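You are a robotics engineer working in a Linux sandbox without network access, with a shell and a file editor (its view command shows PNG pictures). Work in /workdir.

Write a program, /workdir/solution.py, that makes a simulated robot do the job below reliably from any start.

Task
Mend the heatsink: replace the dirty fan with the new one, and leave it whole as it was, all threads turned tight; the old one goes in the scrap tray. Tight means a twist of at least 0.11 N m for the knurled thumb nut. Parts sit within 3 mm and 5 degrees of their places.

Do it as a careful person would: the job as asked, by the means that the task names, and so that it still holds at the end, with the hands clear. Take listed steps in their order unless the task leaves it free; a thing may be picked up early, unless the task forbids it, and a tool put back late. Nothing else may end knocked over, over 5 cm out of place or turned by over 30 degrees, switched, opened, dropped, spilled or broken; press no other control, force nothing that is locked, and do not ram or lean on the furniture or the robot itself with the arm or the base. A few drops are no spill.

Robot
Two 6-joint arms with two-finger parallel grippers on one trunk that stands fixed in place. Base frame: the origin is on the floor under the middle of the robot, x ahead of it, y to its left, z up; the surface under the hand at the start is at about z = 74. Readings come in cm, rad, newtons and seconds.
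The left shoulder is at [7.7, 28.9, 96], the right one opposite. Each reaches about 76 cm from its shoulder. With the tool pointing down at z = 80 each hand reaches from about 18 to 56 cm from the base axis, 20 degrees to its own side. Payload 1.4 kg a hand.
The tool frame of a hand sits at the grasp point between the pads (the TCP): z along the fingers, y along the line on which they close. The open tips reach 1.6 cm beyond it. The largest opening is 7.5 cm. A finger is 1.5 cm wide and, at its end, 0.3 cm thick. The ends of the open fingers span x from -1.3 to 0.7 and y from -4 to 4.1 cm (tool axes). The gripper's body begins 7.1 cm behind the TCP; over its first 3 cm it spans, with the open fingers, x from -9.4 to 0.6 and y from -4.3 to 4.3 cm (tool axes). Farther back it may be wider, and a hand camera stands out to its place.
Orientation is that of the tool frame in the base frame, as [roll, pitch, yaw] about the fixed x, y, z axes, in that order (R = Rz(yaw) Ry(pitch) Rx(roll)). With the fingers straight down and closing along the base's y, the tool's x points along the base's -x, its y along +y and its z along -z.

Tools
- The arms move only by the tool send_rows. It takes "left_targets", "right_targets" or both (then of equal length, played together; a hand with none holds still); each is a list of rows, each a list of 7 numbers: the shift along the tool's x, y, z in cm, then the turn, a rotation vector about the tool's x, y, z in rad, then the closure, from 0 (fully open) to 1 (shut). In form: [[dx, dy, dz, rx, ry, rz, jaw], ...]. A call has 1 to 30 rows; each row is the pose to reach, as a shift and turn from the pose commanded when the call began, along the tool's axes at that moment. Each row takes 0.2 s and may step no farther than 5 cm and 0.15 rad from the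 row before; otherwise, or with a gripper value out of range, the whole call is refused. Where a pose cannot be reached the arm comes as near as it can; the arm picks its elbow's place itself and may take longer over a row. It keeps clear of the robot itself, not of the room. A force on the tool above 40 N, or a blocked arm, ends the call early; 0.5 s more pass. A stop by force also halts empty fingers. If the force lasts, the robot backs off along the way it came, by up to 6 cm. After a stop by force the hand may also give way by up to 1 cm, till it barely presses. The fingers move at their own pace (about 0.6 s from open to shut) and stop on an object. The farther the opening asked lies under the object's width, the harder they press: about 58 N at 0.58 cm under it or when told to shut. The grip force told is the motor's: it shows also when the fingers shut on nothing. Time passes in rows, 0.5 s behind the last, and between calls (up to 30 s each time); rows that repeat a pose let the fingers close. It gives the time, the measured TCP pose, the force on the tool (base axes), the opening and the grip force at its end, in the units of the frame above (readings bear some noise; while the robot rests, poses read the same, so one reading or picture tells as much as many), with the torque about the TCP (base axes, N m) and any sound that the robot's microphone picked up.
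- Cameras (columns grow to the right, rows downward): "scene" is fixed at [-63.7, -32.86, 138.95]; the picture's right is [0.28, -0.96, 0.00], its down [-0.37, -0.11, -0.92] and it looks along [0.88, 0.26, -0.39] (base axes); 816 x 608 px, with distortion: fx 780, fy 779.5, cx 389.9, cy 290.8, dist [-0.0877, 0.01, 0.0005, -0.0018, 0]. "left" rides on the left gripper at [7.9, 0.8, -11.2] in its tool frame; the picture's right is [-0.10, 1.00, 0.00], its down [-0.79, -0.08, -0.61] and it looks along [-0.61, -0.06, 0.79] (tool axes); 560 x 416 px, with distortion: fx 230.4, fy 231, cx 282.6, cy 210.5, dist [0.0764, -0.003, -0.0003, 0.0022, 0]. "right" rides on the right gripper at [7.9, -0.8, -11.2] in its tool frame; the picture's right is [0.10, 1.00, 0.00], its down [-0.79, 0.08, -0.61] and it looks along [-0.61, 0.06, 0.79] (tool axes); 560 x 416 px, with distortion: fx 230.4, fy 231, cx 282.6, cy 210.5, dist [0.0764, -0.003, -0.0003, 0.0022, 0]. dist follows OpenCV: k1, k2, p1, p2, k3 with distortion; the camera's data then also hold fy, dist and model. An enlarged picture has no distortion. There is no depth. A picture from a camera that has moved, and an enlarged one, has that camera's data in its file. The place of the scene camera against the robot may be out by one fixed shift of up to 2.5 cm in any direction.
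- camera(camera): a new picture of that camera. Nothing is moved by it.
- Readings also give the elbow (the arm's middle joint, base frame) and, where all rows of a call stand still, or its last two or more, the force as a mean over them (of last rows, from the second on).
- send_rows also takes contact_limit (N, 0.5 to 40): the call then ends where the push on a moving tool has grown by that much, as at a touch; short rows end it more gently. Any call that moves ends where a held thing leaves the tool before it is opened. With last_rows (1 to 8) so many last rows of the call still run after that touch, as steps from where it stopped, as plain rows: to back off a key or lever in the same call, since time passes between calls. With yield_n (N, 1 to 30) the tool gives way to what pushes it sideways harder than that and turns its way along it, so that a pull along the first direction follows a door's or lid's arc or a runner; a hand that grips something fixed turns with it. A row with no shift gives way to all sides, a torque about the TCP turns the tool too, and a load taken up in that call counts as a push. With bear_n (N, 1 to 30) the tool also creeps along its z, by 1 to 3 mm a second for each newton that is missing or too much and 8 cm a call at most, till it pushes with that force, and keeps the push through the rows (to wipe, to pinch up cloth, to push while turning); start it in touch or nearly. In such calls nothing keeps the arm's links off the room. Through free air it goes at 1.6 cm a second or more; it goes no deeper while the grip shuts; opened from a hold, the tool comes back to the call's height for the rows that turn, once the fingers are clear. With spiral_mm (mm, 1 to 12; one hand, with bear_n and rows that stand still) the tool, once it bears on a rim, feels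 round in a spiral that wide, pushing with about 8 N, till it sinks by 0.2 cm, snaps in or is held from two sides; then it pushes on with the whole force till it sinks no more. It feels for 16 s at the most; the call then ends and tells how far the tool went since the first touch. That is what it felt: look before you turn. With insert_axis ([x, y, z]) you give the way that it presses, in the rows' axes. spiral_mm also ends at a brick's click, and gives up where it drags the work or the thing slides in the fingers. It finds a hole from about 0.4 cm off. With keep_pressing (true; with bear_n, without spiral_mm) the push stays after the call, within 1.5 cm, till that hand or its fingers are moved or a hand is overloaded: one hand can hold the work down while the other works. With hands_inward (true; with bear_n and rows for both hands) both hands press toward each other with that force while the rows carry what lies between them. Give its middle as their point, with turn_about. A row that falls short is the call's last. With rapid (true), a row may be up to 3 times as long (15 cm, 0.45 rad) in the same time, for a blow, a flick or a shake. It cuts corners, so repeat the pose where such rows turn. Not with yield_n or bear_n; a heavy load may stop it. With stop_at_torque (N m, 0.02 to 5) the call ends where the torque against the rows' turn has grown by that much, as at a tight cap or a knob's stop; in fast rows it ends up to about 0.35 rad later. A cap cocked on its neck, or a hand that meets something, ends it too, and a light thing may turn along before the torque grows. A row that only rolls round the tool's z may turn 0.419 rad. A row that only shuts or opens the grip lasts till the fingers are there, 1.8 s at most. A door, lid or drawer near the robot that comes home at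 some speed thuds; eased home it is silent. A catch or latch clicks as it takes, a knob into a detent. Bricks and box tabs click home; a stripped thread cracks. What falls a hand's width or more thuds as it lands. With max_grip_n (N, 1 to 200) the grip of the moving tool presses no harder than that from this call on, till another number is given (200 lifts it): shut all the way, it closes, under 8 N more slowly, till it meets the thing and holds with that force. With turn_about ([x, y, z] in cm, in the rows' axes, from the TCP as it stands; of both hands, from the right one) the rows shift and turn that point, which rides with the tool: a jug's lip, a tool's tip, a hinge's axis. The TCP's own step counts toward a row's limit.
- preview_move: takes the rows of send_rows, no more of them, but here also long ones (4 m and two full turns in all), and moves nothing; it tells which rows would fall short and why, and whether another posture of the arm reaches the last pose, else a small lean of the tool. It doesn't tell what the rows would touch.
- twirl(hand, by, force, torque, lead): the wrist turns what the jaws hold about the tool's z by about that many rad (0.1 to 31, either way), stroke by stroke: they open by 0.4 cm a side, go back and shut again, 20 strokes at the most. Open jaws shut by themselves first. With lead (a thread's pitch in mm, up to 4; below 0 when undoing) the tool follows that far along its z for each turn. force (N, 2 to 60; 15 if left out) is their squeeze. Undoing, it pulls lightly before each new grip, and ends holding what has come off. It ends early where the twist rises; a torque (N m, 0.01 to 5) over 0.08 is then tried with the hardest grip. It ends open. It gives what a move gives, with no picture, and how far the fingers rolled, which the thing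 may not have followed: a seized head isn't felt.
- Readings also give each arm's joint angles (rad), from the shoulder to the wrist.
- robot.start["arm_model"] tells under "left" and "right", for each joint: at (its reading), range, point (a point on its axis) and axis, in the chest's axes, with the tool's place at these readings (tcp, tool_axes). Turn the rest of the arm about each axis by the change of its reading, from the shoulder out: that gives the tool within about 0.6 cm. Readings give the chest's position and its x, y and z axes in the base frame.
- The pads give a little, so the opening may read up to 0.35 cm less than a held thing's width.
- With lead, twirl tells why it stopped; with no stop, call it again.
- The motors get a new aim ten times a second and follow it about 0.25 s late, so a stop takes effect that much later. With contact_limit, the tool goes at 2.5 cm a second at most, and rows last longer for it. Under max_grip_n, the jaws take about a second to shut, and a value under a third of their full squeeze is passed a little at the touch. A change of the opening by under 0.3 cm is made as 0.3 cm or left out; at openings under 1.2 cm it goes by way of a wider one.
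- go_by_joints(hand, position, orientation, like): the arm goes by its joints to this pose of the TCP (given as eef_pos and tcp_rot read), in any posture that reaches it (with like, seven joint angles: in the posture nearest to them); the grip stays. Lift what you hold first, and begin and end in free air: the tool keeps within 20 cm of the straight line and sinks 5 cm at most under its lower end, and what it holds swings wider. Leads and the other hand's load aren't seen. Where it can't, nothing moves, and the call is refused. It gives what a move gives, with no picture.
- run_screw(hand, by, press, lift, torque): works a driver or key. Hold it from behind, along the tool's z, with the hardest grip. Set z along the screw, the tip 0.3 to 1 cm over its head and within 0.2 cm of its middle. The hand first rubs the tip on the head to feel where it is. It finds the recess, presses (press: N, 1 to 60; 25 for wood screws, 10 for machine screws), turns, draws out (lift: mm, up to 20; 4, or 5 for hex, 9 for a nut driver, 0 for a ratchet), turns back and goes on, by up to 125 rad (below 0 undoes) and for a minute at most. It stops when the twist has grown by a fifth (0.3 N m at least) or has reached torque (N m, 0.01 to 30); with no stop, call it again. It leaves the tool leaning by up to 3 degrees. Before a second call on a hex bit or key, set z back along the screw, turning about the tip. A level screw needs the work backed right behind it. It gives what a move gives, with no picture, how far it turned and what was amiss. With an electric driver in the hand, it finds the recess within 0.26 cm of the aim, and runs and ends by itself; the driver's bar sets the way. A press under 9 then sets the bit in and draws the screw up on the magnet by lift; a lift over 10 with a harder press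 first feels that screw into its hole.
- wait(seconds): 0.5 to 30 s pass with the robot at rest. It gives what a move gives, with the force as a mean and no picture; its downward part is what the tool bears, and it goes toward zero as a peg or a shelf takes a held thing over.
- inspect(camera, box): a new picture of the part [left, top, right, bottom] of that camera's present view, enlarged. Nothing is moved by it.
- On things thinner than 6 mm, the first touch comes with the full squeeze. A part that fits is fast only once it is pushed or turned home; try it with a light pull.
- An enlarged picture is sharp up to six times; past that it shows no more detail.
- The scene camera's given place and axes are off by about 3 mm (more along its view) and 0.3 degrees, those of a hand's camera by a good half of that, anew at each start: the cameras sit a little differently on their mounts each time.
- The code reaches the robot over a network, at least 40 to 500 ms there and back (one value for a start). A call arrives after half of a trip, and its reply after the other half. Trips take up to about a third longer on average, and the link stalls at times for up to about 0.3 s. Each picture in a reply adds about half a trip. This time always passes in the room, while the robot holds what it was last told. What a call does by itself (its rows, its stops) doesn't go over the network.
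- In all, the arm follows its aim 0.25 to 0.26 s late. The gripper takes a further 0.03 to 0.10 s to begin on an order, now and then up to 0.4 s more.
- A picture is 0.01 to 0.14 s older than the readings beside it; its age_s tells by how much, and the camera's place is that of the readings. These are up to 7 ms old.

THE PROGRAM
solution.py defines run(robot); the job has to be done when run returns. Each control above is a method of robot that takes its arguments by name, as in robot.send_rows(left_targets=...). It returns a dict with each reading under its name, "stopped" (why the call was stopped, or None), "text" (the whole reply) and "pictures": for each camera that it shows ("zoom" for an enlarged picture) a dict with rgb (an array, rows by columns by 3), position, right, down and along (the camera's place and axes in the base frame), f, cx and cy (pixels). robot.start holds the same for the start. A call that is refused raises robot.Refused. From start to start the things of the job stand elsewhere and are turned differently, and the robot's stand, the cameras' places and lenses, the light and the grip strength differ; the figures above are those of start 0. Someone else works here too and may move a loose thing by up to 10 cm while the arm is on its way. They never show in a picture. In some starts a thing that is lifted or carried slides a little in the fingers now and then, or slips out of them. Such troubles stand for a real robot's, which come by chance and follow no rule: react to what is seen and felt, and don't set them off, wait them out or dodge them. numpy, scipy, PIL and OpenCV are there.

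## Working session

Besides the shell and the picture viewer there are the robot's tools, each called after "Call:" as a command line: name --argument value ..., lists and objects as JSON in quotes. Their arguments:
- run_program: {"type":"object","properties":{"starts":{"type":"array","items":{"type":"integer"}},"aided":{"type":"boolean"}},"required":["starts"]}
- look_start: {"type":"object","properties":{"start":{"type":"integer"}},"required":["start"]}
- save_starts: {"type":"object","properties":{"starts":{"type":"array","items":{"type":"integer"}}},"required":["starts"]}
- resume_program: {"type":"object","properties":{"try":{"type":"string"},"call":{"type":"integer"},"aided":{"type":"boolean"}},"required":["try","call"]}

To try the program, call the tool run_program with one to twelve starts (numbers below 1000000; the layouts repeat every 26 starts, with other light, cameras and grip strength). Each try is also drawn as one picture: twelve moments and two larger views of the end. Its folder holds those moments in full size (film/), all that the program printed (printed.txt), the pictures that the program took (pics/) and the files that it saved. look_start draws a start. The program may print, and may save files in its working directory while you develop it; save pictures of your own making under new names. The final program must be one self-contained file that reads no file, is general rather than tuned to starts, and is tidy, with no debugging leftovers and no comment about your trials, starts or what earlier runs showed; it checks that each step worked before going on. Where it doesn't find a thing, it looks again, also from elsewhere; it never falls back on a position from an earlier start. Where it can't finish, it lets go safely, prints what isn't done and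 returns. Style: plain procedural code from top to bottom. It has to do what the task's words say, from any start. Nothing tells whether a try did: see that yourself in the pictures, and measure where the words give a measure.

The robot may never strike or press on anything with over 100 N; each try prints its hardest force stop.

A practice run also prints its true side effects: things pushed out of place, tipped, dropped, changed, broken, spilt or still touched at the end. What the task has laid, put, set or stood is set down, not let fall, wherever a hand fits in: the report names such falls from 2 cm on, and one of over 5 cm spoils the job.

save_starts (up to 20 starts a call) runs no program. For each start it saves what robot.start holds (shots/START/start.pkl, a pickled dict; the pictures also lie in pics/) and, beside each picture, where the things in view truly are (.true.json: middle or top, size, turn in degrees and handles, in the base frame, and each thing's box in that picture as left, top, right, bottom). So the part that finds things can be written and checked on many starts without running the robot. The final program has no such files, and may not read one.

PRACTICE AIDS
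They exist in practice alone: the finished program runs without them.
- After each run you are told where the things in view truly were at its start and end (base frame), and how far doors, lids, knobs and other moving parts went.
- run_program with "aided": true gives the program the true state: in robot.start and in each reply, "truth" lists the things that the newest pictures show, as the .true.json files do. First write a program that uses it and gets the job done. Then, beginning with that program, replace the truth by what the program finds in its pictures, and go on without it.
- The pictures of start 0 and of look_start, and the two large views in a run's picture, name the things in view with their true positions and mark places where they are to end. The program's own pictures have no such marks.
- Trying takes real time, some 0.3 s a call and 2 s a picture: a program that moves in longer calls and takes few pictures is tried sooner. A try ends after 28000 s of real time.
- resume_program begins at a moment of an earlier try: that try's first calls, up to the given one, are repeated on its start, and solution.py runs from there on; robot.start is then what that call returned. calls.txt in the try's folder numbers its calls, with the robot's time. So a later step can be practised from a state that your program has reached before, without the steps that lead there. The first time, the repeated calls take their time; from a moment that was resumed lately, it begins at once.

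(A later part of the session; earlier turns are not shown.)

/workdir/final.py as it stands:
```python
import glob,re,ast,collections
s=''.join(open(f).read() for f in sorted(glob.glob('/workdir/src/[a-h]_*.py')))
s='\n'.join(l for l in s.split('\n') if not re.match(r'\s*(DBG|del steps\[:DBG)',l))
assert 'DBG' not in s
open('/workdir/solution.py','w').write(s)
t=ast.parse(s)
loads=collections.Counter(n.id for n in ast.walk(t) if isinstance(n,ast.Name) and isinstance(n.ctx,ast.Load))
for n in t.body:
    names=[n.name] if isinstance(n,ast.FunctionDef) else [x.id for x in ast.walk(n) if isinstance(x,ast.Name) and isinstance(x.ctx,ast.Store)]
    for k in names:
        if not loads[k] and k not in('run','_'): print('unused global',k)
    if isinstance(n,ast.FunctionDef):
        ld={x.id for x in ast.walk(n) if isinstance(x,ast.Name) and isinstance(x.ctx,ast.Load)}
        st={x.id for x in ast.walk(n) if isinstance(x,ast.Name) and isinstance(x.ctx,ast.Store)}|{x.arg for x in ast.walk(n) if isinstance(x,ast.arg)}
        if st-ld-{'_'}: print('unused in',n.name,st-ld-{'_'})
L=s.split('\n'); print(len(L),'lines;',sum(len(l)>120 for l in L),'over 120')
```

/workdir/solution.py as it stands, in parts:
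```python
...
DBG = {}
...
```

```bash
cd /workdir; for r in 386 412; do echo == $r; grep -E "MISHAP|twist|grasp|plan new fan|sight new fan held|SOUND" runs/088_start$r/notes.txt | cut -c1-330; done
```

```text
== 386
[260]   grasp [0.18 0.71 0.35]
[281]   grasp [-0.99  0.5   1.19]
[302]   grasp [-0.63 -0.9   1.63]
[303] MISHAP stopped in row 18 (left hand): the held thing left the tool; the commanded pose is now the measured one @ scrap lay fetch move send
[324]   grasp [-0.89  0.87 -2.88]
[341]   plan new fan 2.76 left tilt 37 turn 78 goal [0.  0.  5.8] 0
[341]   plan new fan 2.76 left tilt 37 turn 78 goal [0.  0.  5.8] 0
[350]   grasp [-0.98  0.99 -0.53]
[355]   sight new fan held 0.80 [ 2.44  1.15  0.38 -0.15 -0.2   0.17]
[362]   sight new fan held 0.78 [ 0.54  0.1  -0.29  0.08 -0.03  0.02]
[365]   sight new fan held 0.75 [-0.41 -0.66 -0.15  0.01  0.07 -0.  ]
[378]   grasp [-1.    2.32 -2.2 ]
[378] MISHAP the fingers did not close well on the filter @ mount fetch
[406]   grasp [1.01 0.48 0.41]
[450]   grasp [-0.63 -0.06  0.09]
[479]   grasp [-0.32  0.28  0.3 ]
[757]   twist 0.04 True 0 6 4 2 6 4 2 4 3 5 5 5 6 6 6 7 6 8 9 10 13 14 17 16 16 20
[768]   grasp [-1.7  -0.5  -0.27]
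[1028]   twist 0.03 True 1 1 1 4 5 2 1 4 3 4 6 6 5 6 6 9 8 10 12 12 14 13 17 19
== 412
[252]   grasp [ 2.08  0.61 -0.27]
[276]   grasp [ 0.61 -0.82 -0.65]
[298]   grasp [ 0.22  1.26 -0.65]
[314]   plan new fan 2.58 left tilt 30 turn 78 goal [0.  0.  5.8] 0
[314]   plan new fan 2.58 left tilt 30 turn 78 goal [0.  0.  5.8] 0
[321]   grasp [-0.71  0.51  0.24]
[326]   sight new fan held 0.78 [ 0.52 -1.13  0.42 -0.1   0.01 -0.04]
[333]   sight new fan held 0.79 [-0.27  0.3   0.02 -0.18  0.12  0.03]
[336]   sight new fan held 0.76 [ 0.17  0.37 -0.18  0.25 -0.19  0.03]
[349]   grasp [-1.39 -0.4   1.19]
[386]   grasp [-0.25  1.28 -3.79]
[386] MISHAP the fingers did not close well on the guard @ mount fetch
[399]   grasp [ 0.75  0.81 -1.35]
[426]   grasp [ 0.17  0.94 -0.9 ]
[706]   twist 0.03 True 6 3 2 3 6 4 0 3 6 4 4 4 2 4 5 6 7 8 9 11 11 13 16 14 17 18 21
[719]   grasp [-0.57 -0.26 -1.64]
[1010]   twist 0.02 True 0 4 2 0 0 2 3 4 1 2 2 1 3 3 2 3 6 6 4 5 8 10 12 13 15 15 16 18
```

```bash
cd /workdir; python3 final.py; python3 -c "import solution"; grep -c "DBG\|pickle\|open(" solution.py; cp solution.py old/final_ctx16b.py; md5sum solution.py
```

```text
1899 lines; 0 over 120
0
41f0f8c382b23700a6ea1f0b0c515338  solution.py
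```

Call:
run_program --starts '[392,393,394,395,396,397,398,399,400,401]'

```text
start 392: the program ran to its end; ended at 2187 s after 1443 calls; force stops 0; side effects: none; picture: runs/089_start392/film.png
truly, at the start (base frame, cm): new fan middle [32.8, 0.5, 75.2], turned 69.0 degrees; dust filter middle [48.8, 9.2, 82.6], turned -135.0 degrees; wire guard middle [48.8, 9.2, 83.4], turned -135.0 degrees; knurled thumb nut middle [48.8, 12.7, 84.1], turned -135.0 degrees; knurled thumb nut middle [48.8, 5.7, 84.1], turned -135.0 degrees; dirty fan middle [48.8, 9.2, 81.0], turned -135.0 degrees; cool scrap top [60.5, 23.7, 74.4], turned -135.0 degrees; brown parts box lid flap middle [31.1, -13.4, 74.1], turned to 0.0 degrees (shut 90.0, open 0.0); brown parts box left lid wing middle [17.3, -12.2, 74.1], turned to 0.0 degrees (shut 90.0, open 0.0); brown parts box lid middle [24.6, -20.0, 74.1], turned to 0.0 degrees (shut 90.0, open 0.0); ribbed parts rest middle [44.2, -8.8, 74.6], turned -135.0 degrees; copper heatsink middle [48.8, 9.2, 78.9], turned -135.0 degrees; brown parts box right lid wing middle [32.3, -27.3, 74.1], turned to 0.0 degrees (shut 90.0, open 0.0); brown parts box back wall middle [17.7, -26.8, 74.1], turned to -0.0 degrees (shut 90.0, open 0.0); brown parts box right back ear middle [26.0, -35.1, 74.1], turned to 0.0 degrees (shut 90.0, open 0.0); scrap tray middle [60.5, 23.7, 75.7], turned -135.0 degrees
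truly, at the end (base frame, cm): new fan middle [48.8, 9.1, 81.0], turned -135.0 degrees; dust filter middle [48.8, 9.2, 82.6], turned -135.0 degrees; wire guard middle [48.7, 9.2, 83.4], turned -135.0 degrees; knurled thumb nut middle [48.8, 12.7, 84.1], turned -102.0 degrees; knurled thumb nut middle [48.7, 5.6, 84.1], turned -114.0 degrees; dirty fan middle [60.4, 23.6, 75.6], turned -135.0 degrees; cool scrap top [60.5, 23.7, 74.4], turned -135.0 degrees; brown parts box right back ear middle [26.0, -35.1, 74.1], turned to 0.0 degrees (shut 90.0, open 0.0); leaflet middle [34.2, -57.5, 87.3], turned -135.0 degrees; brown parts box right side middle [18.8, -42.3, 74.1], turned to 0.0 degrees (shut 90.0, open 0.0); brown parts box right lid wing middle [32.3, -27.3, 74.1], turned to 0.0 degrees (shut 90.0, open 0.0); brown parts box back wall middle [17.7, -26.8, 74.1], turned to -0.0 degrees (shut 90.0, open 0.0); brown parts box middle [10.5, -34.1, 74.1], turned -45.0 degrees; brown parts box lid middle [24.6, -20.0, 74.1], turned to 0.0 degrees (shut 90.0, open 0.0); brown parts box lid flap middle [31.1, -13.4, 74.1], turned to 0.0 degrees (shut 90.0, open 0.0); brown parts box left lid wing middle [17.3, -12.2, 74.1], turned to 0.0 degrees (shut 90.0, open 0.0)
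truly, parts that move: brown parts box lid flap turns from 90 (shut) to 0 (open) degrees: 0 at the start, 0 to 0 on the way, 0 at the end; brown parts box left lid wing turns from 90 (shut) to 0 (open) degrees: 0 at the start, 0 to 0 on the way, 0 at the end; brown parts box lid turns from 90 (shut) to 0 (open) degrees: 0 at the start, 0 to 0 on the way, 0 at the end; brown parts box right lid wing turns from 90 (shut) to 0 (open) degrees: 0 at the start, 0 to 0 on the way, 0 at the end; brown parts box back wall turns from 90 (shut) to 0 (open) degrees: -0 at the start, -0 to -0 on the way, -0 at the end; brown parts box right back ear turns from 90 (shut) to 0 (open) degrees: 0 at the start, 0 to 0 on the way, 0 at the end; brown parts box right side turns from 90 (shut) to 0 (open) degrees: 0 at the start, 0 to 0 on the way, 0 at the end
Trying again: the fingers did not close well on the guard
Trying again: the fingers did not close well on the filter

start 393: the program ran to its end; ended at 1684 s after 975 calls; force stops 0; side effects: none; picture: runs/089_start393/film.png
truly, at the start (base frame, cm): new fan middle [22.9, -13.7, 75.2], turned 98.0 degrees; dust filter middle [41.7, -4.9, 82.6], turned -135.0 degrees; wire guard middle [41.7, -4.9, 83.4], turned -135.0 degrees; knurled thumb nut middle [41.7, -1.4, 84.1], turned -135.0 degrees; knurled thumb nut middle [41.7, -8.5, 84.1], turned -135.0 degrees; dirty fan middle [41.7, -4.9, 81.0], turned -135.0 degrees; cool scrap top [53.4, 9.6, 74.4], turned -135.0 degrees; copper heatsink middle [41.7, -4.9, 78.9], turned -135.0 degrees; ribbed parts rest middle [37.1, -23.0, 74.6], turned -135.0 degrees; brown parts box lid flap middle [24.0, -27.6, 74.1], turned to 0.0 degrees (shut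 90.0, open 0.0); brown parts box left lid wing middle [10.2, -26.4, 74.1], turned to 0.0 degrees (shut 90.0, open 0.0); brown parts box lid middle [17.5, -34.1, 74.1], turned to 0.0 degrees (shut 90.0, open 0.0); scrap tray middle [53.4, 9.6, 75.7], turned -135.0 degrees; brown parts box right lid wing middle [25.3, -41.4, 74.1], turned to 0.0 degrees (shut 90.0, open 0.0); brown parts box back wall middle [10.7, -41.0, 74.1], turned to -0.0 degrees (shut 90.0, open 0.0); leaflet middle [69.7, -30.3, 87.3], turned -130.0 degrees
truly, at the end (base frame, cm): new fan middle [41.6, -4.9, 81.0], turned -135.0 degrees; dust filter middle [41.6, -4.9, 82.6], turned -135.0 degrees; wire guard middle [41.6, -5.0, 83.4], turned -135.0 degrees; knurled thumb nut middle [41.7, -1.4, 84.1], turned -81.0 degrees; knurled thumb nut middle [41.7, -8.5, 84.1], turned -137.0 degrees; dirty fan middle [53.5, 9.7, 75.6], turned -135.0 degrees; cool scrap top [53.4, 9.6, 74.4], turned -135.0 degrees; brown parts box right lid wing middle [25.3, -41.4, 74.1], turned to 0.0 degrees (shut 90.0, open 0.0); brown parts box lid flap middle [24.0, -27.6, 74.1], turned to 0.0 degrees (shut 90.0, open 0.0); brown parts box lid middle [17.5, -34.1, 74.1], turned to 0.0 degrees (shut 90.0, open 0.0); brown parts box right back ear middle [18.9, -49.3, 74.1], turned to 0.0 degrees (shut 90.0, open 0.0); ribbed parts rest middle [37.1, -23.0, 74.6], turned -135.0 degrees; brown parts box back wall middle [10.7, -41.0, 74.1], turned to -0.0 degrees (shut 90.0, open 0.0); brown parts box left lid wing middle [10.2, -26.4, 74.1], turned to 0.0 degrees (shut 90.0, open 0.0); brown parts box right side middle [11.7, -56.5, 74.1], turned to 0.0 degrees (shut 90.0, open 0.0); brown parts box middle [3.4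, -48.2, 74.1], turned -45.0 degrees
truly, parts that move: brown parts box lid flap turns from 90 (shut) to 0 (open) degrees: 0 at the start, 0 to 0 on the way, 0 at the end; brown parts box left lid wing turns from 90 (shut) to 0 (open) degrees: 0 at the start, 0 to 0 on the way, 0 at the end; brown parts box lid turns from 90 (shut) to 0 (open) degrees: 0 at the start, 0 to 0 on the way, 0 at the end; brown parts box right lid wing turns from 90 (shut) to 0 (open) degrees: 0 at the start, 0 to 0 on the way, 0 at the end; brown parts box back wall turns from 90 (shut) to 0 (open) degrees: -0 at the start, -0 to -0 on the way, -0 at the end; brown parts box right back ear turns from 90 (shut) to 0 (open) degrees: 0 at the start, 0 to 0 on the way, 0 at the end; door turns from 0 (shut) to 100 (open) degrees: 0 at the start, 0 to 0 on the way, 0 at the end; door lever turns from 0 (shut) to 40 (open) degrees: -0 at the start, -0 to -0 on the way, -0 at the end

start 394: the program ran to its end; ended at 2140 s after 1124 calls; force stops 0; side effects: none; picture: runs/089_start394/film.png
truly, at the start (base frame, cm): new fan middle [29.0, -19.4, 75.2], turned -148.0 degrees; dust filter middle [48.8, -12.0, 82.6], turned -135.0 degrees; wire guard middle [48.8, -12.0, 83.4], turned -135.0 degrees; knurled thumb nut middle [48.8, -8.5, 84.1], turned -135.0 degrees; knurled thumb nut middle [48.8, -15.5, 84.1], turned -135.0 degrees; dirty fan middle [48.8, -12.0, 81.0], turned -135.0 degrees; cool scrap top [60.5, 2.5, 74.4], turned -135.0 degrees; brown parts box lid flap middle [31.1, -34.6, 74.1], turned to 0.0 degrees (shut 90.0, open 0.0); ribbed parts rest middle [44.2, -30.0, 74.6], turned -135.0 degrees; brown parts box left lid wing middle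 [17.3, -33.4, 74.1], turned to 0.0 degrees (shut 90.0, open 0.0); brown parts box lid middle [24.6, -41.2, 74.1], turned to 0.0 degrees (shut 90.0, open 0.0); copper heatsink middle [48.8, -12.0, 78.9], turned -135.0 degrees; brown parts box right lid wing middle [32.3, -48.5, 74.1], turned to 0.0 degrees (shut 90.0, open 0.0); brown parts box back wall middle [17.7, -48.0, 74.1], turned to -0.0 degrees (shut 90.0, open 0.0); brown parts box right back ear middle [26.0, -56.3, 74.1], turned to 0.0 degrees (shut 90.0, open 0.0); scrap tray middle [60.5, 2.5, 75.7], turned -135.0 degrees
truly, at the end (base frame, cm): new fan middle [48.8, -12.0, 81.0], turned -135.0 degrees; dust filter middle [48.8, -12.0, 82.6], turned -135.0 degrees; wire guard middle [48.7, -12.1, 83.4], turned -135.0 degrees; knurled thumb nut middle [48.8, -8.5, 84.1], turned 179.0 degrees; knurled thumb nut middle [48.8, -15.6, 84.1], turned -158.0 degrees; dirty fan middle [60.8, 2.4, 75.6], turned -135.0 degrees; cool scrap top [60.5, 2.5, 74.4], turned -135.0 degrees; brown parts box lid flap middle [31.1, -34.6, 74.1], turned to 0.0 degrees (shut 90.0, open 0.0); brown parts box lid middle [24.6, -41.2, 74.1], turned to 0.0 degrees (shut 90.0, open 0.0); brown parts box left lid wing middle [17.3, -33.4, 74.1], turned to 0.0 degrees (shut 90.0, open 0.0); brown parts box right lid wing middle [32.3, -48.5, 74.1], turned to 0.0 degrees (shut 90.0, open 0.0); brown parts box back wall middle [17.7, -48.0, 74.1], turned to -0.0 degrees (shut 90.0, open 0.0); ribbed parts rest middle [44.2, -30.0, 74.6], turned -135.0 degrees; brown parts box right back ear middle [26.0, -56.3, 74.1], turned to 0.0 degrees (shut 90.0, open 0.0); brown parts box middle [10.5, -55.3, 74.1], turned -45.0 degrees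; door middle [47.5, 68.7, 99.9], turned to 0.0 degrees (shut 0.0, open 100.0)
truly, parts that move: brown parts box lid flap turns from 90 (shut) to 0 (open) degrees: 0 at the start, 0 to 0 on the way, 0 at the end; brown parts box left lid wing turns from 90 (shut) to 0 (open) degrees: 0 at the start, 0 to 0 on the way, 0 at the end; brown parts box lid turns from 90 (shut) to 0 (open) degrees: 0 at the start, 0 to 0 on the way, 0 at the end; brown parts box right lid wing turns from 90 (shut) to 0 (open) degrees: 0 at the start, 0 to 0 on the way, 0 at the end; brown parts box back wall turns from 90 (shut) to 0 (open) degrees: -0 at the start, -0 to -0 on the way, -0 at the end; brown parts box right back ear turns from 90 (shut) to 0 (open) degrees: 0 at the start, 0 to 0 on the way, 0 at the end; brown parts box left side turns from 90 (shut) to 0 (open) degrees: 0 at the start, 0 to 0 on the way, 0 at the end; door turns from 0 (shut) to 100 (open) degrees: 0 at the start, 0 to 0 on the way, 0 at the end
Trying again: the fingers did not close well on the filter
Trying again: the fingers did not close well on the filter

start 395: the program ran to its end; ended at 2728 s after 1746 calls; force stops 0; side effects: none; picture: runs/089_start395/film.png
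truly, at the start (base frame, cm): new fan middle [29.7, -9.4, 75.2], turned -19.0 degrees; dust filter middle [45.3, -1.4, 82.6], turned -135.0 degrees; wire guard middle [45.3, -1.4, 83.4], turned -135.0 degrees; knurled thumb nut middle [45.3, 2.1, 84.1], turned -135.0 degrees; knurled thumb nut middle [45.3, -4.9, 84.1], turned -135.0 degrees; dirty fan middle [45.3, -1.4, 81.0], turned -135.0 degrees; cool scrap top [56.9, 13.1, 74.4], turned -135.0 degrees; brown parts box lid flap middle [27.6, -24.0, 74.1], turned to 0.0 degrees (shut 90.0, open 0.0); ribbed parts rest middle [40.7, -19.4, 74.6], turned -135.0 degrees; brown parts box lid middle [21.0, -30.6, 74.1], turned to 0.0 degrees (shut 90.0, open 0.0); brown parts box left lid wing middle [13.7, -22.8, 74.1], turned to 0.0 degrees (shut 90.0, open 0.0); copper heatsink middle [45.3, -1.4, 78.9], turned -135.0 degrees; brown parts box right lid wing middle [28.8, -37.9, 74.1], turned to 0.0 degrees (shut 90.0, open 0.0); brown parts box back wall middle [14.2, -37.4, 74.1], turned to -0.0 degrees (shut 90.0, open 0.0); scrap tray middle [56.9, 13.1, 75.7], turned -135.0 degrees; brown parts box right back ear middle [22.4, -45.7, 74.1], turned to 0.0 degrees (shut 90.0, open 0.0)
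truly, at the end (base frame, cm): new fan middle [45.3, -1.4, 81.0], turned -135.0 degrees; dust filter middle [45.3, -1.4, 82.6], turned -135.0 degrees; wire guard middle [45.3, -1.4, 83.4], turned -135.0 degrees; knurled thumb nut middle [45.3, 2.1, 84.1], turned 172.0 degrees; knurled thumb nut middle [45.3, -4.9, 84.1], turned -136.0 degrees; dirty fan middle [56.9, 13.2, 75.6], turned -136.0 degrees; cool scrap top [56.9, 13.1, 74.4], turned -135.0 degrees; brown parts box right lid wing middle [28.8, -37.9, 74.1], turned to 0.0 degrees (shut 90.0, open 0.0); brown parts box lid middle [21.0, -30.6, 74.1], turned to 0.0 degrees (shut 90.0, open 0.0); brown parts box right back ear middle [22.4, -45.7, 74.1], turned to 0.0 degrees (shut 90.0, open 0.0); brown parts box lid flap middle [27.6, -24.0, 74.1], turned to 0.0 degrees (shut 90.0, open 0.0); brown parts box back wall middle [14.2, -37.4, 74.1], turned to -0.0 degrees (shut 90.0, open 0.0); brown parts box left lid wing middle [13.7, -22.8, 74.1], turned to 0.0 degrees (shut 90.0, open 0.0); brown parts box right side middle [15.2, -53.0, 74.1], turned to 0.0 degrees (shut 90.0, open 0.0); ribbed parts rest middle [40.7, -19.4, 74.6], turned -135.0 degrees; brown parts box middle [7.0, -44.7, 74.1], turned -45.0 degrees
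truly, parts that move: brown parts box lid flap turns from 90 (shut) to 0 (open) degrees: 0 at the start, 0 to 0 on the way, 0 at the end; brown parts box lid turns from 90 (shut) to 0 (open) degrees: 0 at the start, 0 to 0 on the way, 0 at the end; brown parts box left lid wing turns from 90 (shut) to 0 (open) degrees: 0 at the start, 0 to 0 on the way, 0 at the end; brown parts box right lid wing turns from 90 (shut) to 0 (open) degrees: 0 at the start, 0 to 0 on the way, 0 at the end; brown parts box back wall turns from 90 (shut) to 0 (open) degrees: -0 at the start, -0 to -0 on the way, -0 at the end; brown parts box right back ear turns from 90 (shut) to 0 (open) degrees: 0 at the start, 0 to 0 on the way, 0 at the end; brown parts box right side turns from 90 (shut) to 0 (open) degrees: 0 at the start, 0 to 0 on the way, 0 at the end
Trying again: the fingers did not close well on the filter

start 396: the program ran to its end; ended at 1776 s after 1063 calls; force stops 0; side effects: none; picture: runs/089_start396/film.png
truly, at the start (base frame, cm): new fan middle [23.5, -5.9, 75.2], turned -145.0 degrees; dust filter middle [38.2, -1.4, 82.6], turned -135.0 degrees; wire guard middle [38.2, -1.4, 83.4], turned -135.0 degrees; knurled thumb nut middle [38.2, 2.1, 84.1], turned -135.0 degrees; knurled thumb nut middle [38.2, -4.9, 84.1], turned -135.0 degrees; dirty fan middle [38.2, -1.4, 81.0], turned -135.0 degrees; cool scrap top [49.9, 13.1, 74.4], turned -135.0 degrees; copper heatsink middle [38.2, -1.4, 78.9], turned -135.0 degrees; ribbed parts rest middle [33.6, -19.4, 74.6], turned -135.0 degrees; brown parts box lid flap middle [20.5, -24.0, 74.1], turned to 0.0 degrees (shut 90.0, open 0.0); scrap tray middle [49.9, 13.1, 75.7],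 turned -135.0 degrees; brown parts box lid middle [14.0, -30.6, 74.1], turned to 0.0 degrees (shut 90.0, open 0.0); brown parts box right lid wing middle [21.7, -37.9, 74.1], turned to 0.0 degrees (shut 90.0, open 0.0); leaflet middle [70.1, -21.6, 87.3], turned -135.0 degrees
truly, at the end (base frame, cm): new fan middle [38.2, -1.5, 81.0], turned -135.0 degrees; dust filter middle [38.2, -1.5, 82.6], turned -135.0 degrees; wire guard middle [38.2, -1.4, 83.4], turned -135.0 degrees; knurled thumb nut middle [38.2, 2.1, 84.1], turned -33.0 degrees; knurled thumb nut middle [38.2, -5.0, 84.1], turned -156.0 degrees; dirty fan middle [49.9, 13.2, 75.6], turned -135.0 degrees; cool scrap top [49.9, 13.1, 74.4], turned -135.0 degrees; brown parts box right lid wing middle [21.7, -37.9, 74.1], turned to 0.0 degrees (shut 90.0, open 0.0); brown parts box right back ear middle [15.3, -45.7, 74.1], turned to 0.0 degrees (shut 90.0, open 0.0); brown parts box lid middle [14.0, -30.6, 74.1], turned to 0.0 degrees (shut 90.0, open 0.0); brown parts box lid flap middle [20.5, -24.0, 74.1], turned to 0.0 degrees (shut 90.0, open 0.0); ribbed parts rest middle [33.6, -19.4, 74.6], turned -135.0 degrees; leaflet middle [23.6, -68.1, 87.3], turned -135.0 degrees; door lever middle [57.3, 58.9, 102.1], turned to -0.0 degrees (shut 0.0, open 40.0); scrap tray middle [49.9, 13.1, 75.7], turned -135.0 degrees; door middle [36.9, 79.3, 99.9], turned to 0.0 degrees (shut 0.0, open 100.0)
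truly, parts that move: brown parts box lid flap turns from 90 (shut) to 0 (open) degrees: 0 at the start, 0 to 0 on the way, 0 at the end; brown parts box lid turns from 90 (shut) to 0 (open) degrees: 0 at the start, 0 to 0 on the way, 0 at the end; brown parts box right lid wing turns from 90 (shut) to 0 (open) degrees: 0 at the start, 0 to 0 on the way, 0 at the end; brown parts box right back ear turns from 90 (shut) to 0 (open) degrees: 0 at the start, 0 to 0 on the way, 0 at the end; door lever turns from 0 (shut) to 40 (open) degrees: -0 at the start, -0 to -0 on the way, -0 at the end; door turns from 0 (shut) to 100 (open) degrees: 0 at the start, 0 to 0 on the way, 0 at the end
Trying again: the fingers did not close well on the filter

start 397: the program ran to its end; ended at 1731 s after 974 calls; force stops 0; side effects: none; picture: runs/089_start397/film.png
truly, at the start (base frame, cm): new fan middle [19.5, -11.9, 75.2], turned -116.0 degrees; dust filter middle [38.2, -1.4, 82.6], turned -135.0 degrees; wire guard middle [38.2, -1.4, 83.4], turned -135.0 degrees; knurled thumb nut middle [38.2, 2.1, 84.1], turned -135.0 degrees; knurled thumb nut middle [38.2, -4.9, 84.1], turned -135.0 degrees; dirty fan middle [38.2, -1.4, 81.0], turned -135.0 degrees; cool scrap top [49.8, 13.1, 74.4], turned -135.0 degrees; ribbed parts rest middle [33.6, -19.4, 74.6], turned -135.0 degrees; copper heatsink middle [38.2, -1.4, 78.9], turned -135.0 degrees; brown parts box lid flap middle [20.5, -24.0, 74.1], turned to 0.0 degrees (shut 90.0, open 0.0); scrap tray middle [49.8, 13.1, 75.7], turned -135.0 degrees; brown parts box lid middle [14.0, -30.6, 74.1], turned to 0.0 degrees (shut 90.0, open 0.0); brown parts box right lid wing middle [21.7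, -37.9, 74.1], turned to 0.0 degrees (shut 90.0, open 0.0); leaflet middle [63.9, -25.7, 87.3], turned -131.0 degrees; brown parts box back wall middle [7.1, -37.4, 74.1], turned to -0.0 degrees (shut 90.0, open 0.0); brown parts box right back ear middle [15.4, -45.7, 74.1], turned to 0.0 degrees (shut 90.0, open 0.0)
truly, at the end (base frame, cm): new fan middle [38.2, -1.4, 81.0], turned -135.0 degrees; dust filter middle [38.2, -1.4, 82.6], turned -135.0 degrees; wire guard middle [38.2, -1.4, 83.4], turned -135.0 degrees; knurled thumb nut middle [38.2, 2.1, 84.1], turned -165.0 degrees; knurled thumb nut middle [38.2, -4.9, 84.1], turned -114.0 degrees; dirty fan middle [49.8, 13.1, 75.6], turned -135.0 degrees; cool scrap top [49.8, 13.1, 74.4], turned -135.0 degrees; brown parts box right lid wing middle [21.7, -37.9, 74.1], turned to 0.0 degrees (shut 90.0, open 0.0); brown parts box lid flap middle [20.5, -24.0, 74.1], turned to 0.0 degrees (shut 90.0, open 0.0); brown parts box lid middle [14.0, -30.6, 74.1], turned to 0.0 degrees (shut 90.0, open 0.0); brown parts box right back ear middle [15.4, -45.7, 74.1], turned to 0.0 degrees (shut 90.0, open 0.0); ribbed parts rest middle [33.6, -19.4, 74.6], turned -135.0 degrees; brown parts box back wall middle [7.1, -37.4, 74.1], turned to -0.0 degrees (shut 90.0, open 0.0); leaflet middle [23.6, -68.1, 87.3], turned -135.0 degrees; brown parts box right side middle [8.2, -53.0, 74.1], turned to 0.0 degrees (shut 90.0, open 0.0); door lever middle [57.3, 58.9, 102.1], turned to -0.0 degrees (shut 0.0, open 40.0)
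truly, parts that move: brown parts box lid flap turns from 90 (shut) to 0 (open) degrees: 0 at the start, 0 to 0 on the way, 0 at the end; brown parts box lid turns from 90 (shut) to 0 (open) degrees: 0 at the start, 0 to 0 on the way, 0 at the end; brown parts box right lid wing turns from 90 (shut) to 0 (open) degrees: 0 at the start, 0 to 0 on the way, 0 at the end; brown parts box back wall turns from 90 (shut) to 0 (open) degrees: -0 at the start, -0 to -0 on the way, -0 at the end; brown parts box right back ear turns from 90 (shut) to 0 (open) degrees: 0 at the start, 0 to 0 on the way, 0 at the end; brown parts box right side turns from 90 (shut) to 0 (open) degrees: 0 at the start, 0 to 0 on the way, 0 at the end; door lever turns from 0 (shut) to 40 (open) degrees: -0 at the start, -0 to -0 on the way, -0 at the end; door turns from 0 (shut) to 100 (open) degrees: 0 at the start, 0 to 0 on the way, 0 at the end

start 398: the program ran to its end; ended at 1991 s after 1142 calls; force stops 0; side effects: none; picture: runs/089_start398/film.png
truly, at the start (base frame, cm): new fan middle [25.4, -2.7, 75.2], turned -25.0 degrees; dust filter middle [41.7, 2.1, 82.6], turned -135.0 degrees; wire guard middle [41.7, 2.1, 83.4], turned -135.0 degrees; knurled thumb nut middle [41.7, 5.7, 84.1], turned -135.0 degrees; knurled thumb nut middle [41.7, -1.4, 84.1], turned -135.0 degrees; dirty fan middle [41.7, 2.1, 81.0], turned -135.0 degrees; cool scrap top [53.4, 16.6, 74.4], turned -135.0 degrees; brown parts box lid flap middle [24.0, -20.5, 74.1], turned to 0.0 degrees (shut 90.0, open 0.0); ribbed parts rest middle [37.1, -15.9, 74.6], turned -135.0 degrees; copper heatsink middle [41.7, 2.1, 78.9], turned -135.0 degrees; brown parts box left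 lid wing middle [10.2, -19.3, 74.1], turned to 0.0 degrees (shut 90.0, open 0.0); brown parts box lid middle [17.5, -27.0, 74.1], turned to 0.0 degrees (shut 90.0, open 0.0); scrap tray middle [53.4, 16.6, 75.7], turned -135.0 degrees; brown parts box right lid wing middle [25.3, -34.3, 74.1], turned to 0.0 degrees (shut 90.0, open 0.0); brown parts box back wall middle [10.6, -33.9, 74.1], turned to -0.0 degrees (shut 90.0, open 0.0); brown parts box right back ear middle [18.9, -42.2, 74.1], turned to 0.0 degrees (shut 90.0, open 0.0)
truly, at the end (base frame, cm): new fan middle [41.7, 2.1, 81.0], turned -135.0 degrees; dust filter middle [41.7, 2.2, 82.6], turned -135.0 degrees; wire guard middle [41.7, 2.2, 83.4], turned -135.0 degrees; knurled thumb nut middle [41.7, 5.7, 84.1], turned 142.0 degrees; knurled thumb nut middle [41.7, -1.4, 84.1], turned -173.0 degrees; dirty fan middle [53.1, 16.8, 75.6], turned -135.0 degrees; cool scrap top [53.4, 16.6, 74.4], turned -135.0 degrees; brown parts box right lid wing middle [25.3, -34.3, 74.1], turned to 0.0 degrees (shut 90.0, open 0.0); brown parts box right back ear middle [18.9, -42.2, 74.1], turned to 0.0 degrees (shut 90.0, open 0.0); brown parts box lid middle [17.5, -27.0, 74.1], turned to 0.0 degrees (shut 90.0, open 0.0); brown parts box back wall middle [10.6, -33.9, 74.1], turned to -0.0 degrees (shut 90.0, open 0.0); brown parts box lid flap middle [24.0, -20.5, 74.1], turned to 0.0 degrees (shut 90.0, open 0.0); leaflet middle [27.1, -64.6, 87.3], turned -135.0 degrees; brown parts box right side middle [11.7, -49.4, 74.1], turned to 0.0 degrees (shut 90.0, open 0.0); ribbed parts rest middle [37.1, -15.9, 74.6], turned -135.0 degrees; brown parts box middle [3.4, -41.1, 74.1], turned -45.0 degrees
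truly, parts that move: brown parts box lid flap turns from 90 (shut) to 0 (open) degrees: 0 at the start, 0 to 0 on the way, 0 at the end; brown parts box left lid wing turns from 90 (shut) to 0 (open) degrees: 0 at the start, 0 to 0 on the way, 0 at the end; brown parts box lid turns from 90 (shut) to 0 (open) degrees: 0 at the start, 0 to 0 on the way, 0 at the end; brown parts box right lid wing turns from 90 (shut) to 0 (open) degrees: 0 at the start, 0 to 0 on the way, 0 at the end; brown parts box back wall turns from 90 (shut) to 0 (open) degrees: -0 at the start, -0 to -0 on the way, -0 at the end; brown parts box right back ear turns from 90 (shut) to 0 (open) degrees: 0 at the start, 0 to 0 on the way, 0 at the end; brown parts box right side turns from 90 (shut) to 0 (open) degrees: 0 at the start, 0 to 0 on the way, 0 at the end; door lever turns from 0 (shut) to 40 (open) degrees: -0 at the start, -0 to -0 on the way, -0 at the end
Trying again: the new fan is not where it was
Trying again: the hand is held up
Trying again: stopped in row 19 (right hand): the arm was blocked (forearm on something outside); the commanded pose is now the measured one
Trying again: the first nut has not taken the thread
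Trying again: stopped in row 18 (left hand): the held thing left the tool; the commanded pose is now the measured one

start 399: the program ran to its end; ended at 1655 s after 993 calls; force stops 0; side effects: none; picture: runs/089_start399/film.png
truly, at the start (base frame, cm): new fan middle [26.9, -15.5, 75.2], turned 131.0 degrees; dust filter middle [45.3, -8.5, 82.6], turned -135.0 degrees; wire guard middle [45.3, -8.5, 83.4], turned -135.0 degrees; knurled thumb nut middle [45.3, -4.9, 84.1], turned -135.0 degrees; knurled thumb nut middle [45.3, -12.0, 84.1], turned -135.0 degrees; dirty fan middle [45.3, -8.5, 81.0], turned -135.0 degrees; cool scrap top [56.9, 6.0, 74.4], turned -135.0 degrees; brown parts box lid flap middle [27.6, -31.1, 74.1], turned to 0.0 degrees (shut 90.0, open 0.0); ribbed parts rest middle [40.7, -26.5, 74.6], turned -135.0 degrees; copper heatsink middle [45.3, -8.5, 78.9], turned -135.0 degrees; brown parts box left lid wing middle [13.7, -29.9, 74.1], turned to 0.0 degrees (shut 90.0, open 0.0); brown parts box lid middle [21.0, -37.6, 74.1], turned to 0.0 degrees (shut 90.0, open 0.0); brown parts box right lid wing middle [28.8, -45.0, 74.1], turned to 0.0 degrees (shut 90.0, open 0.0); scrap tray middle [56.9, 6.0, 75.7], turned -135.0 degrees; brown parts box back wall middle [14.2, -44.5, 74.1], turned to -0.0 degrees (shut 90.0, open 0.0); brown parts box right back ear middle [22.4, -52.8, 74.1], turned to 0.0 degrees (shut 90.0, open 0.0)
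truly, at the end (base frame, cm): new fan middle [45.3, -8.4, 81.0], turned -135.0 degrees; dust filter middle [45.3, -8.4, 82.6], turned -135.0 degrees; wire guard middle [45.2, -8.5, 83.4], turned -135.0 degrees; knurled thumb nut middle [45.3, -4.9, 84.1], turned -129.0 degrees; knurled thumb nut middle [45.3, -12.0, 84.1], turned -145.0 degrees; dirty fan middle [57.1, 6.2, 75.6], turned -135.0 degrees; cool scrap top [56.9, 6.0, 74.4], turned -135.0 degrees; brown parts box lid flap middle [27.6, -31.1, 74.1], turned to 0.0 degrees (shut 90.0, open 0.0); brown parts box lid middle [21.0, -37.6, 74.1], turned to 0.0 degrees (shut 90.0, open 0.0); brown parts box right lid wing middle [28.8, -45.0, 74.1], turned to 0.0 degrees (shut 90.0, open 0.0); ribbed parts rest middle [40.7, -26.5, 74.6], turned -135.0 degrees; brown parts box left lid wing middle [13.7, -29.9, 74.1], turned to 0.0 degrees (shut 90.0, open 0.0); brown parts box back wall middle [14.2, -44.5, 74.1], turned to -0.0 degrees (shut 90.0, open 0.0); brown parts box right back ear middle [22.4, -52.8, 74.1], turned to 0.0 degrees (shut 90.0, open 0.0); brown parts box middle [7.0, -51.7, 74.1], turned -45.0 degrees; brown parts box right side middle [15.2, -60.0, 74.1], turned to 0.0 degrees (shut 90.0, open 0.0)
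truly, parts that move: brown parts box lid flap turns from 90 (shut) to 0 (open) degrees: 0 at the start, 0 to 0 on the way, 0 at the end; brown parts box left lid wing turns from 90 (shut) to 0 (open) degrees: 0 at the start, 0 to 0 on the way, 0 at the end; brown parts box lid turns from 90 (shut) to 0 (open) degrees: 0 at the start, 0 to 0 on the way, 0 at the end; brown parts box right lid wing turns from 90 (shut) to 0 (open) degrees: 0 at the start, 0 to 0 on the way, 0 at the end; brown parts box back wall turns from 90 (shut) to 0 (open) degrees: -0 at the start, -0 to -0 on the way, -0 at the end; brown parts box right back ear turns from 90 (shut) to 0 (open) degrees: 0 at the start, 0 to 0 on the way, 0 at the end; door turns from 0 (shut) to 100 (open) degrees: 0 at the start, 0 to 0 on the way, 0 at the end; door lever turns from 0 (shut) to 40 (open) degrees: -0 at the start, -0 to -0 on the way, -0 at the end

start 400: the program ran to its end; ended at 1917 s after 1116 calls; force stops 0; side effects: none; picture: runs/089_start400/film.png
truly, at the start (base frame, cm): new fan middle [30.5, 0.9, 75.2], turned 121.0 degrees; dust filter middle [45.3, 5.7, 82.6], turned -135.0 degrees; wire guard middle [45.3, 5.7, 83.4], turned -135.0 degrees; knurled thumb nut middle [45.3, 9.2, 84.1], turned -135.0 degrees; knurled thumb nut middle [45.3, 2.1, 84.1], turned -135.0 degrees; dirty fan middle [45.3, 5.7, 81.0], turned -135.0 degrees; cool scrap top [56.9, 20.2, 74.4], turned -135.0 degrees; brown parts box lid flap middle [27.6, -17.0, 74.1], turned to 0.0 degrees (shut 90.0, open 0.0); ribbed parts rest middle [40.7, -12.4, 74.6], turned -135.0 degrees; brown parts box left lid wing middle [13.7, -15.8, 74.1], turned to 0.0 degrees (shut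 90.0, open 0.0); brown parts box lid middle [21.0, -23.5, 74.1], turned to 0.0 degrees (shut 90.0, open 0.0); copper heatsink middle [45.3, 5.7, 78.9], turned -135.0 degrees; brown parts box right lid wing middle [28.8, -30.8, 74.1], turned to 0.0 degrees (shut 90.0, open 0.0); brown parts box back wall middle [14.2, -30.4, 74.1], turned to -0.0 degrees (shut 90.0, open 0.0); scrap tray middle [56.9, 20.2, 75.7], turned -135.0 degrees; brown parts box right back ear middle [22.4, -38.7, 74.1], turned to 0.0 degrees (shut 90.0, open 0.0)
truly, at the end (base frame, cm): new fan middle [45.2, 5.6, 81.0], turned -135.0 degrees; dust filter middle [45.3, 5.7, 82.6], turned -135.0 degrees; wire guard middle [45.2, 5.7, 83.4], turned -135.0 degrees; knurled thumb nut middle [45.3, 9.2, 84.1], turned 169.0 degrees; knurled thumb nut middle [45.3, 2.1, 84.1], turned -37.0 degrees; dirty fan middle [56.8, 20.1, 75.6], turned -135.0 degrees; cool scrap top [56.9, 20.2, 74.4], turned -135.0 degrees; brown parts box right lid wing middle [28.8, -30.8, 74.1], turned to 0.0 degrees (shut 90.0, open 0.0); brown parts box right back ear middle [22.4, -38.7, 74.1], turned to 0.0 degrees (shut 90.0, open 0.0); leaflet middle [30.7, -61.1, 87.3], turned -135.0 degrees; brown parts box lid middle [21.0, -23.5, 74.1], turned to 0.0 degrees (shut 90.0, open 0.0); brown parts box back wall middle [14.2, -30.4, 74.1], turned to -0.0 degrees (shut 90.0, open 0.0); brown parts box right side middle [15.2, -45.9, 74.1], turned to 0.0 degrees (shut 90.0, open 0.0); brown parts box lid flap middle [27.6, -17.0, 74.1], turned to 0.0 degrees (shut 90.0, open 0.0); brown parts box middle [7.0, -37.6, 74.1], turned -45.0 degrees; brown parts box left lid wing middle [13.7, -15.8, 74.1], turned to 0.0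 degrees (shut 90.0, open 0.0)
truly, parts that move: brown parts box lid flap turns from 90 (shut) to 0 (open) degrees: 0 at the start, 0 to 0 on the way, 0 at the end; brown parts box left lid wing turns from 90 (shut) to 0 (open) degrees: 0 at the start, 0 to 0 on the way, 0 at the end; brown parts box lid turns from 90 (shut) to 0 (open) degrees: 0 at the start, 0 to 0 on the way, 0 at the end; brown parts box right lid wing turns from 90 (shut) to 0 (open) degrees: 0 at the start, 0 to 0 on the way, 0 at the end; brown parts box back wall turns from 90 (shut) to 0 (open) degrees: -0 at the start, -0 to -0 on the way, -0 at the end; brown parts box right back ear turns from 90 (shut) to 0 (open) degrees: 0 at the start, 0 to 0 on the way, 0 at the end; brown parts box right side turns from 90 (shut) to 0 (open) degrees: 0 at the start, 0 to 0 on the way, 0 at the end
Trying again: the new fan is not where it was

start 401: the program ran to its end; ended at 1813 s after 1042 calls; force stops 0; side effects: none; picture: runs/089_start401/film.png
truly, at the start (base frame, cm): new fan middle [33.5, -15.9, 75.2], turned 44.0 degrees; dust filter middle [48.8, -12.0, 82.6], turned -135.0 degrees; wire guard middle [48.8, -12.0, 83.4], turned -135.0 degrees; knurled thumb nut middle [48.8, -8.5, 84.1], turned -135.0 degrees; knurled thumb nut middle [48.8, -15.5, 84.1], turned -135.0 degrees; dirty fan middle [48.8, -12.0, 81.0], turned -135.0 degrees; cool scrap top [60.5, 2.5, 74.4], turned -135.0 degrees; brown parts box lid flap middle [31.1, -34.6, 74.1], turned to 0.0 degrees (shut 90.0, open 0.0); ribbed parts rest middle [44.2, -30.0, 74.6], turned -135.0 degrees; brown parts box left lid wing middle [17.3, -33.4, 74.1], turned to 0.0 degrees (shut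 90.0, open 0.0); brown parts box lid middle [24.6, -41.2, 74.1], turned to 0.0 degrees (shut 90.0, open 0.0); copper heatsink middle [48.8, -12.0, 78.9], turned -135.0 degrees; brown parts box right lid wing middle [32.3, -48.5, 74.1], turned to 0.0 degrees (shut 90.0, open 0.0); brown parts box back wall middle [17.7, -48.0, 74.1], turned to -0.0 degrees (shut 90.0, open 0.0); brown parts box right back ear middle [26.0, -56.3, 74.1], turned to 0.0 degrees (shut 90.0, open 0.0); scrap tray middle [60.5, 2.5, 75.7], turned -135.0 degrees
truly, at the end (base frame, cm): new fan middle [48.8, -12.1, 81.0], turned -135.0 degrees; dust filter middle [48.7, -12.1, 82.6], turned -135.0 degrees; wire guard middle [48.7, -12.0, 83.4], turned -135.0 degrees; knurled thumb nut middle [48.8, -8.5, 84.1], turned -150.0 degrees; knurled thumb nut middle [48.7, -15.6, 84.1], turned -138.0 degrees; dirty fan middle [60.7, 2.2, 75.6], turned -135.0 degrees; cool scrap top [60.5, 2.5, 74.4], turned -135.0 degrees; brown parts box lid flap middle [31.1, -34.6, 74.1], turned to 0.0 degrees (shut 90.0, open 0.0); brown parts box lid middle [24.6, -41.2, 74.1], turned to 0.0 degrees (shut 90.0, open 0.0); brown parts box left lid wing middle [17.3, -33.4, 74.1], turned to 0.0 degrees (shut 90.0, open 0.0); brown parts box right lid wing middle [32.3, -48.5, 74.1], turned to 0.0 degrees (shut 90.0, open 0.0); brown parts box back wall middle [17.7, -48.0, 74.1], turned to -0.0 degrees (shut 90.0, open 0.0); ribbed parts rest middle [44.2, -30.1, 74.6], turned -135.0 degrees; brown parts box right back ear middle [26.0, -56.3, 74.1], turned to 0.0 degrees (shut 90.0, open 0.0); brown parts box middle [10.5, -55.3, 74.1], turned -45.0 degrees; door middle [47.5, 68.7, 99.9], turned to 0.0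 degrees (shut 0.0, open 100.0)
truly, parts that move: brown parts box lid flap turns from 90 (shut) to 0 (open) degrees: 0 at the start, 0 to 0 on the way, 0 at the end; brown parts box left lid wing turns from 90 (shut) to 0 (open) degrees: 0 at the start, 0 to 0 on the way, 0 at the end; brown parts box lid turns from 90 (shut) to 0 (open) degrees: 0 at the start, 0 to 0 on the way, 0 at the end; brown parts box right lid wing turns from 90 (shut) to 0 (open) degrees: 0 at the start, 0 to 0 on the way, 0 at the end; brown parts box back wall turns from 90 (shut) to 0 (open) degrees: -0 at the start, -0 to -0 on the way, -0 at the end; brown parts box right back ear turns from 90 (shut) to 0 (open) degrees: 0 at the start, 0 to 0 on the way, 0 at the end; door turns from 0 (shut) to 100 (open) degrees: 0 at the start, 0 to 0 on the way, 0 at the end; door lever turns from 0 (shut) to 40 (open) degrees: -0 at the start, -0 to -0 on the way, -0 at the end
Trying again: the first nut has not taken the thread
```

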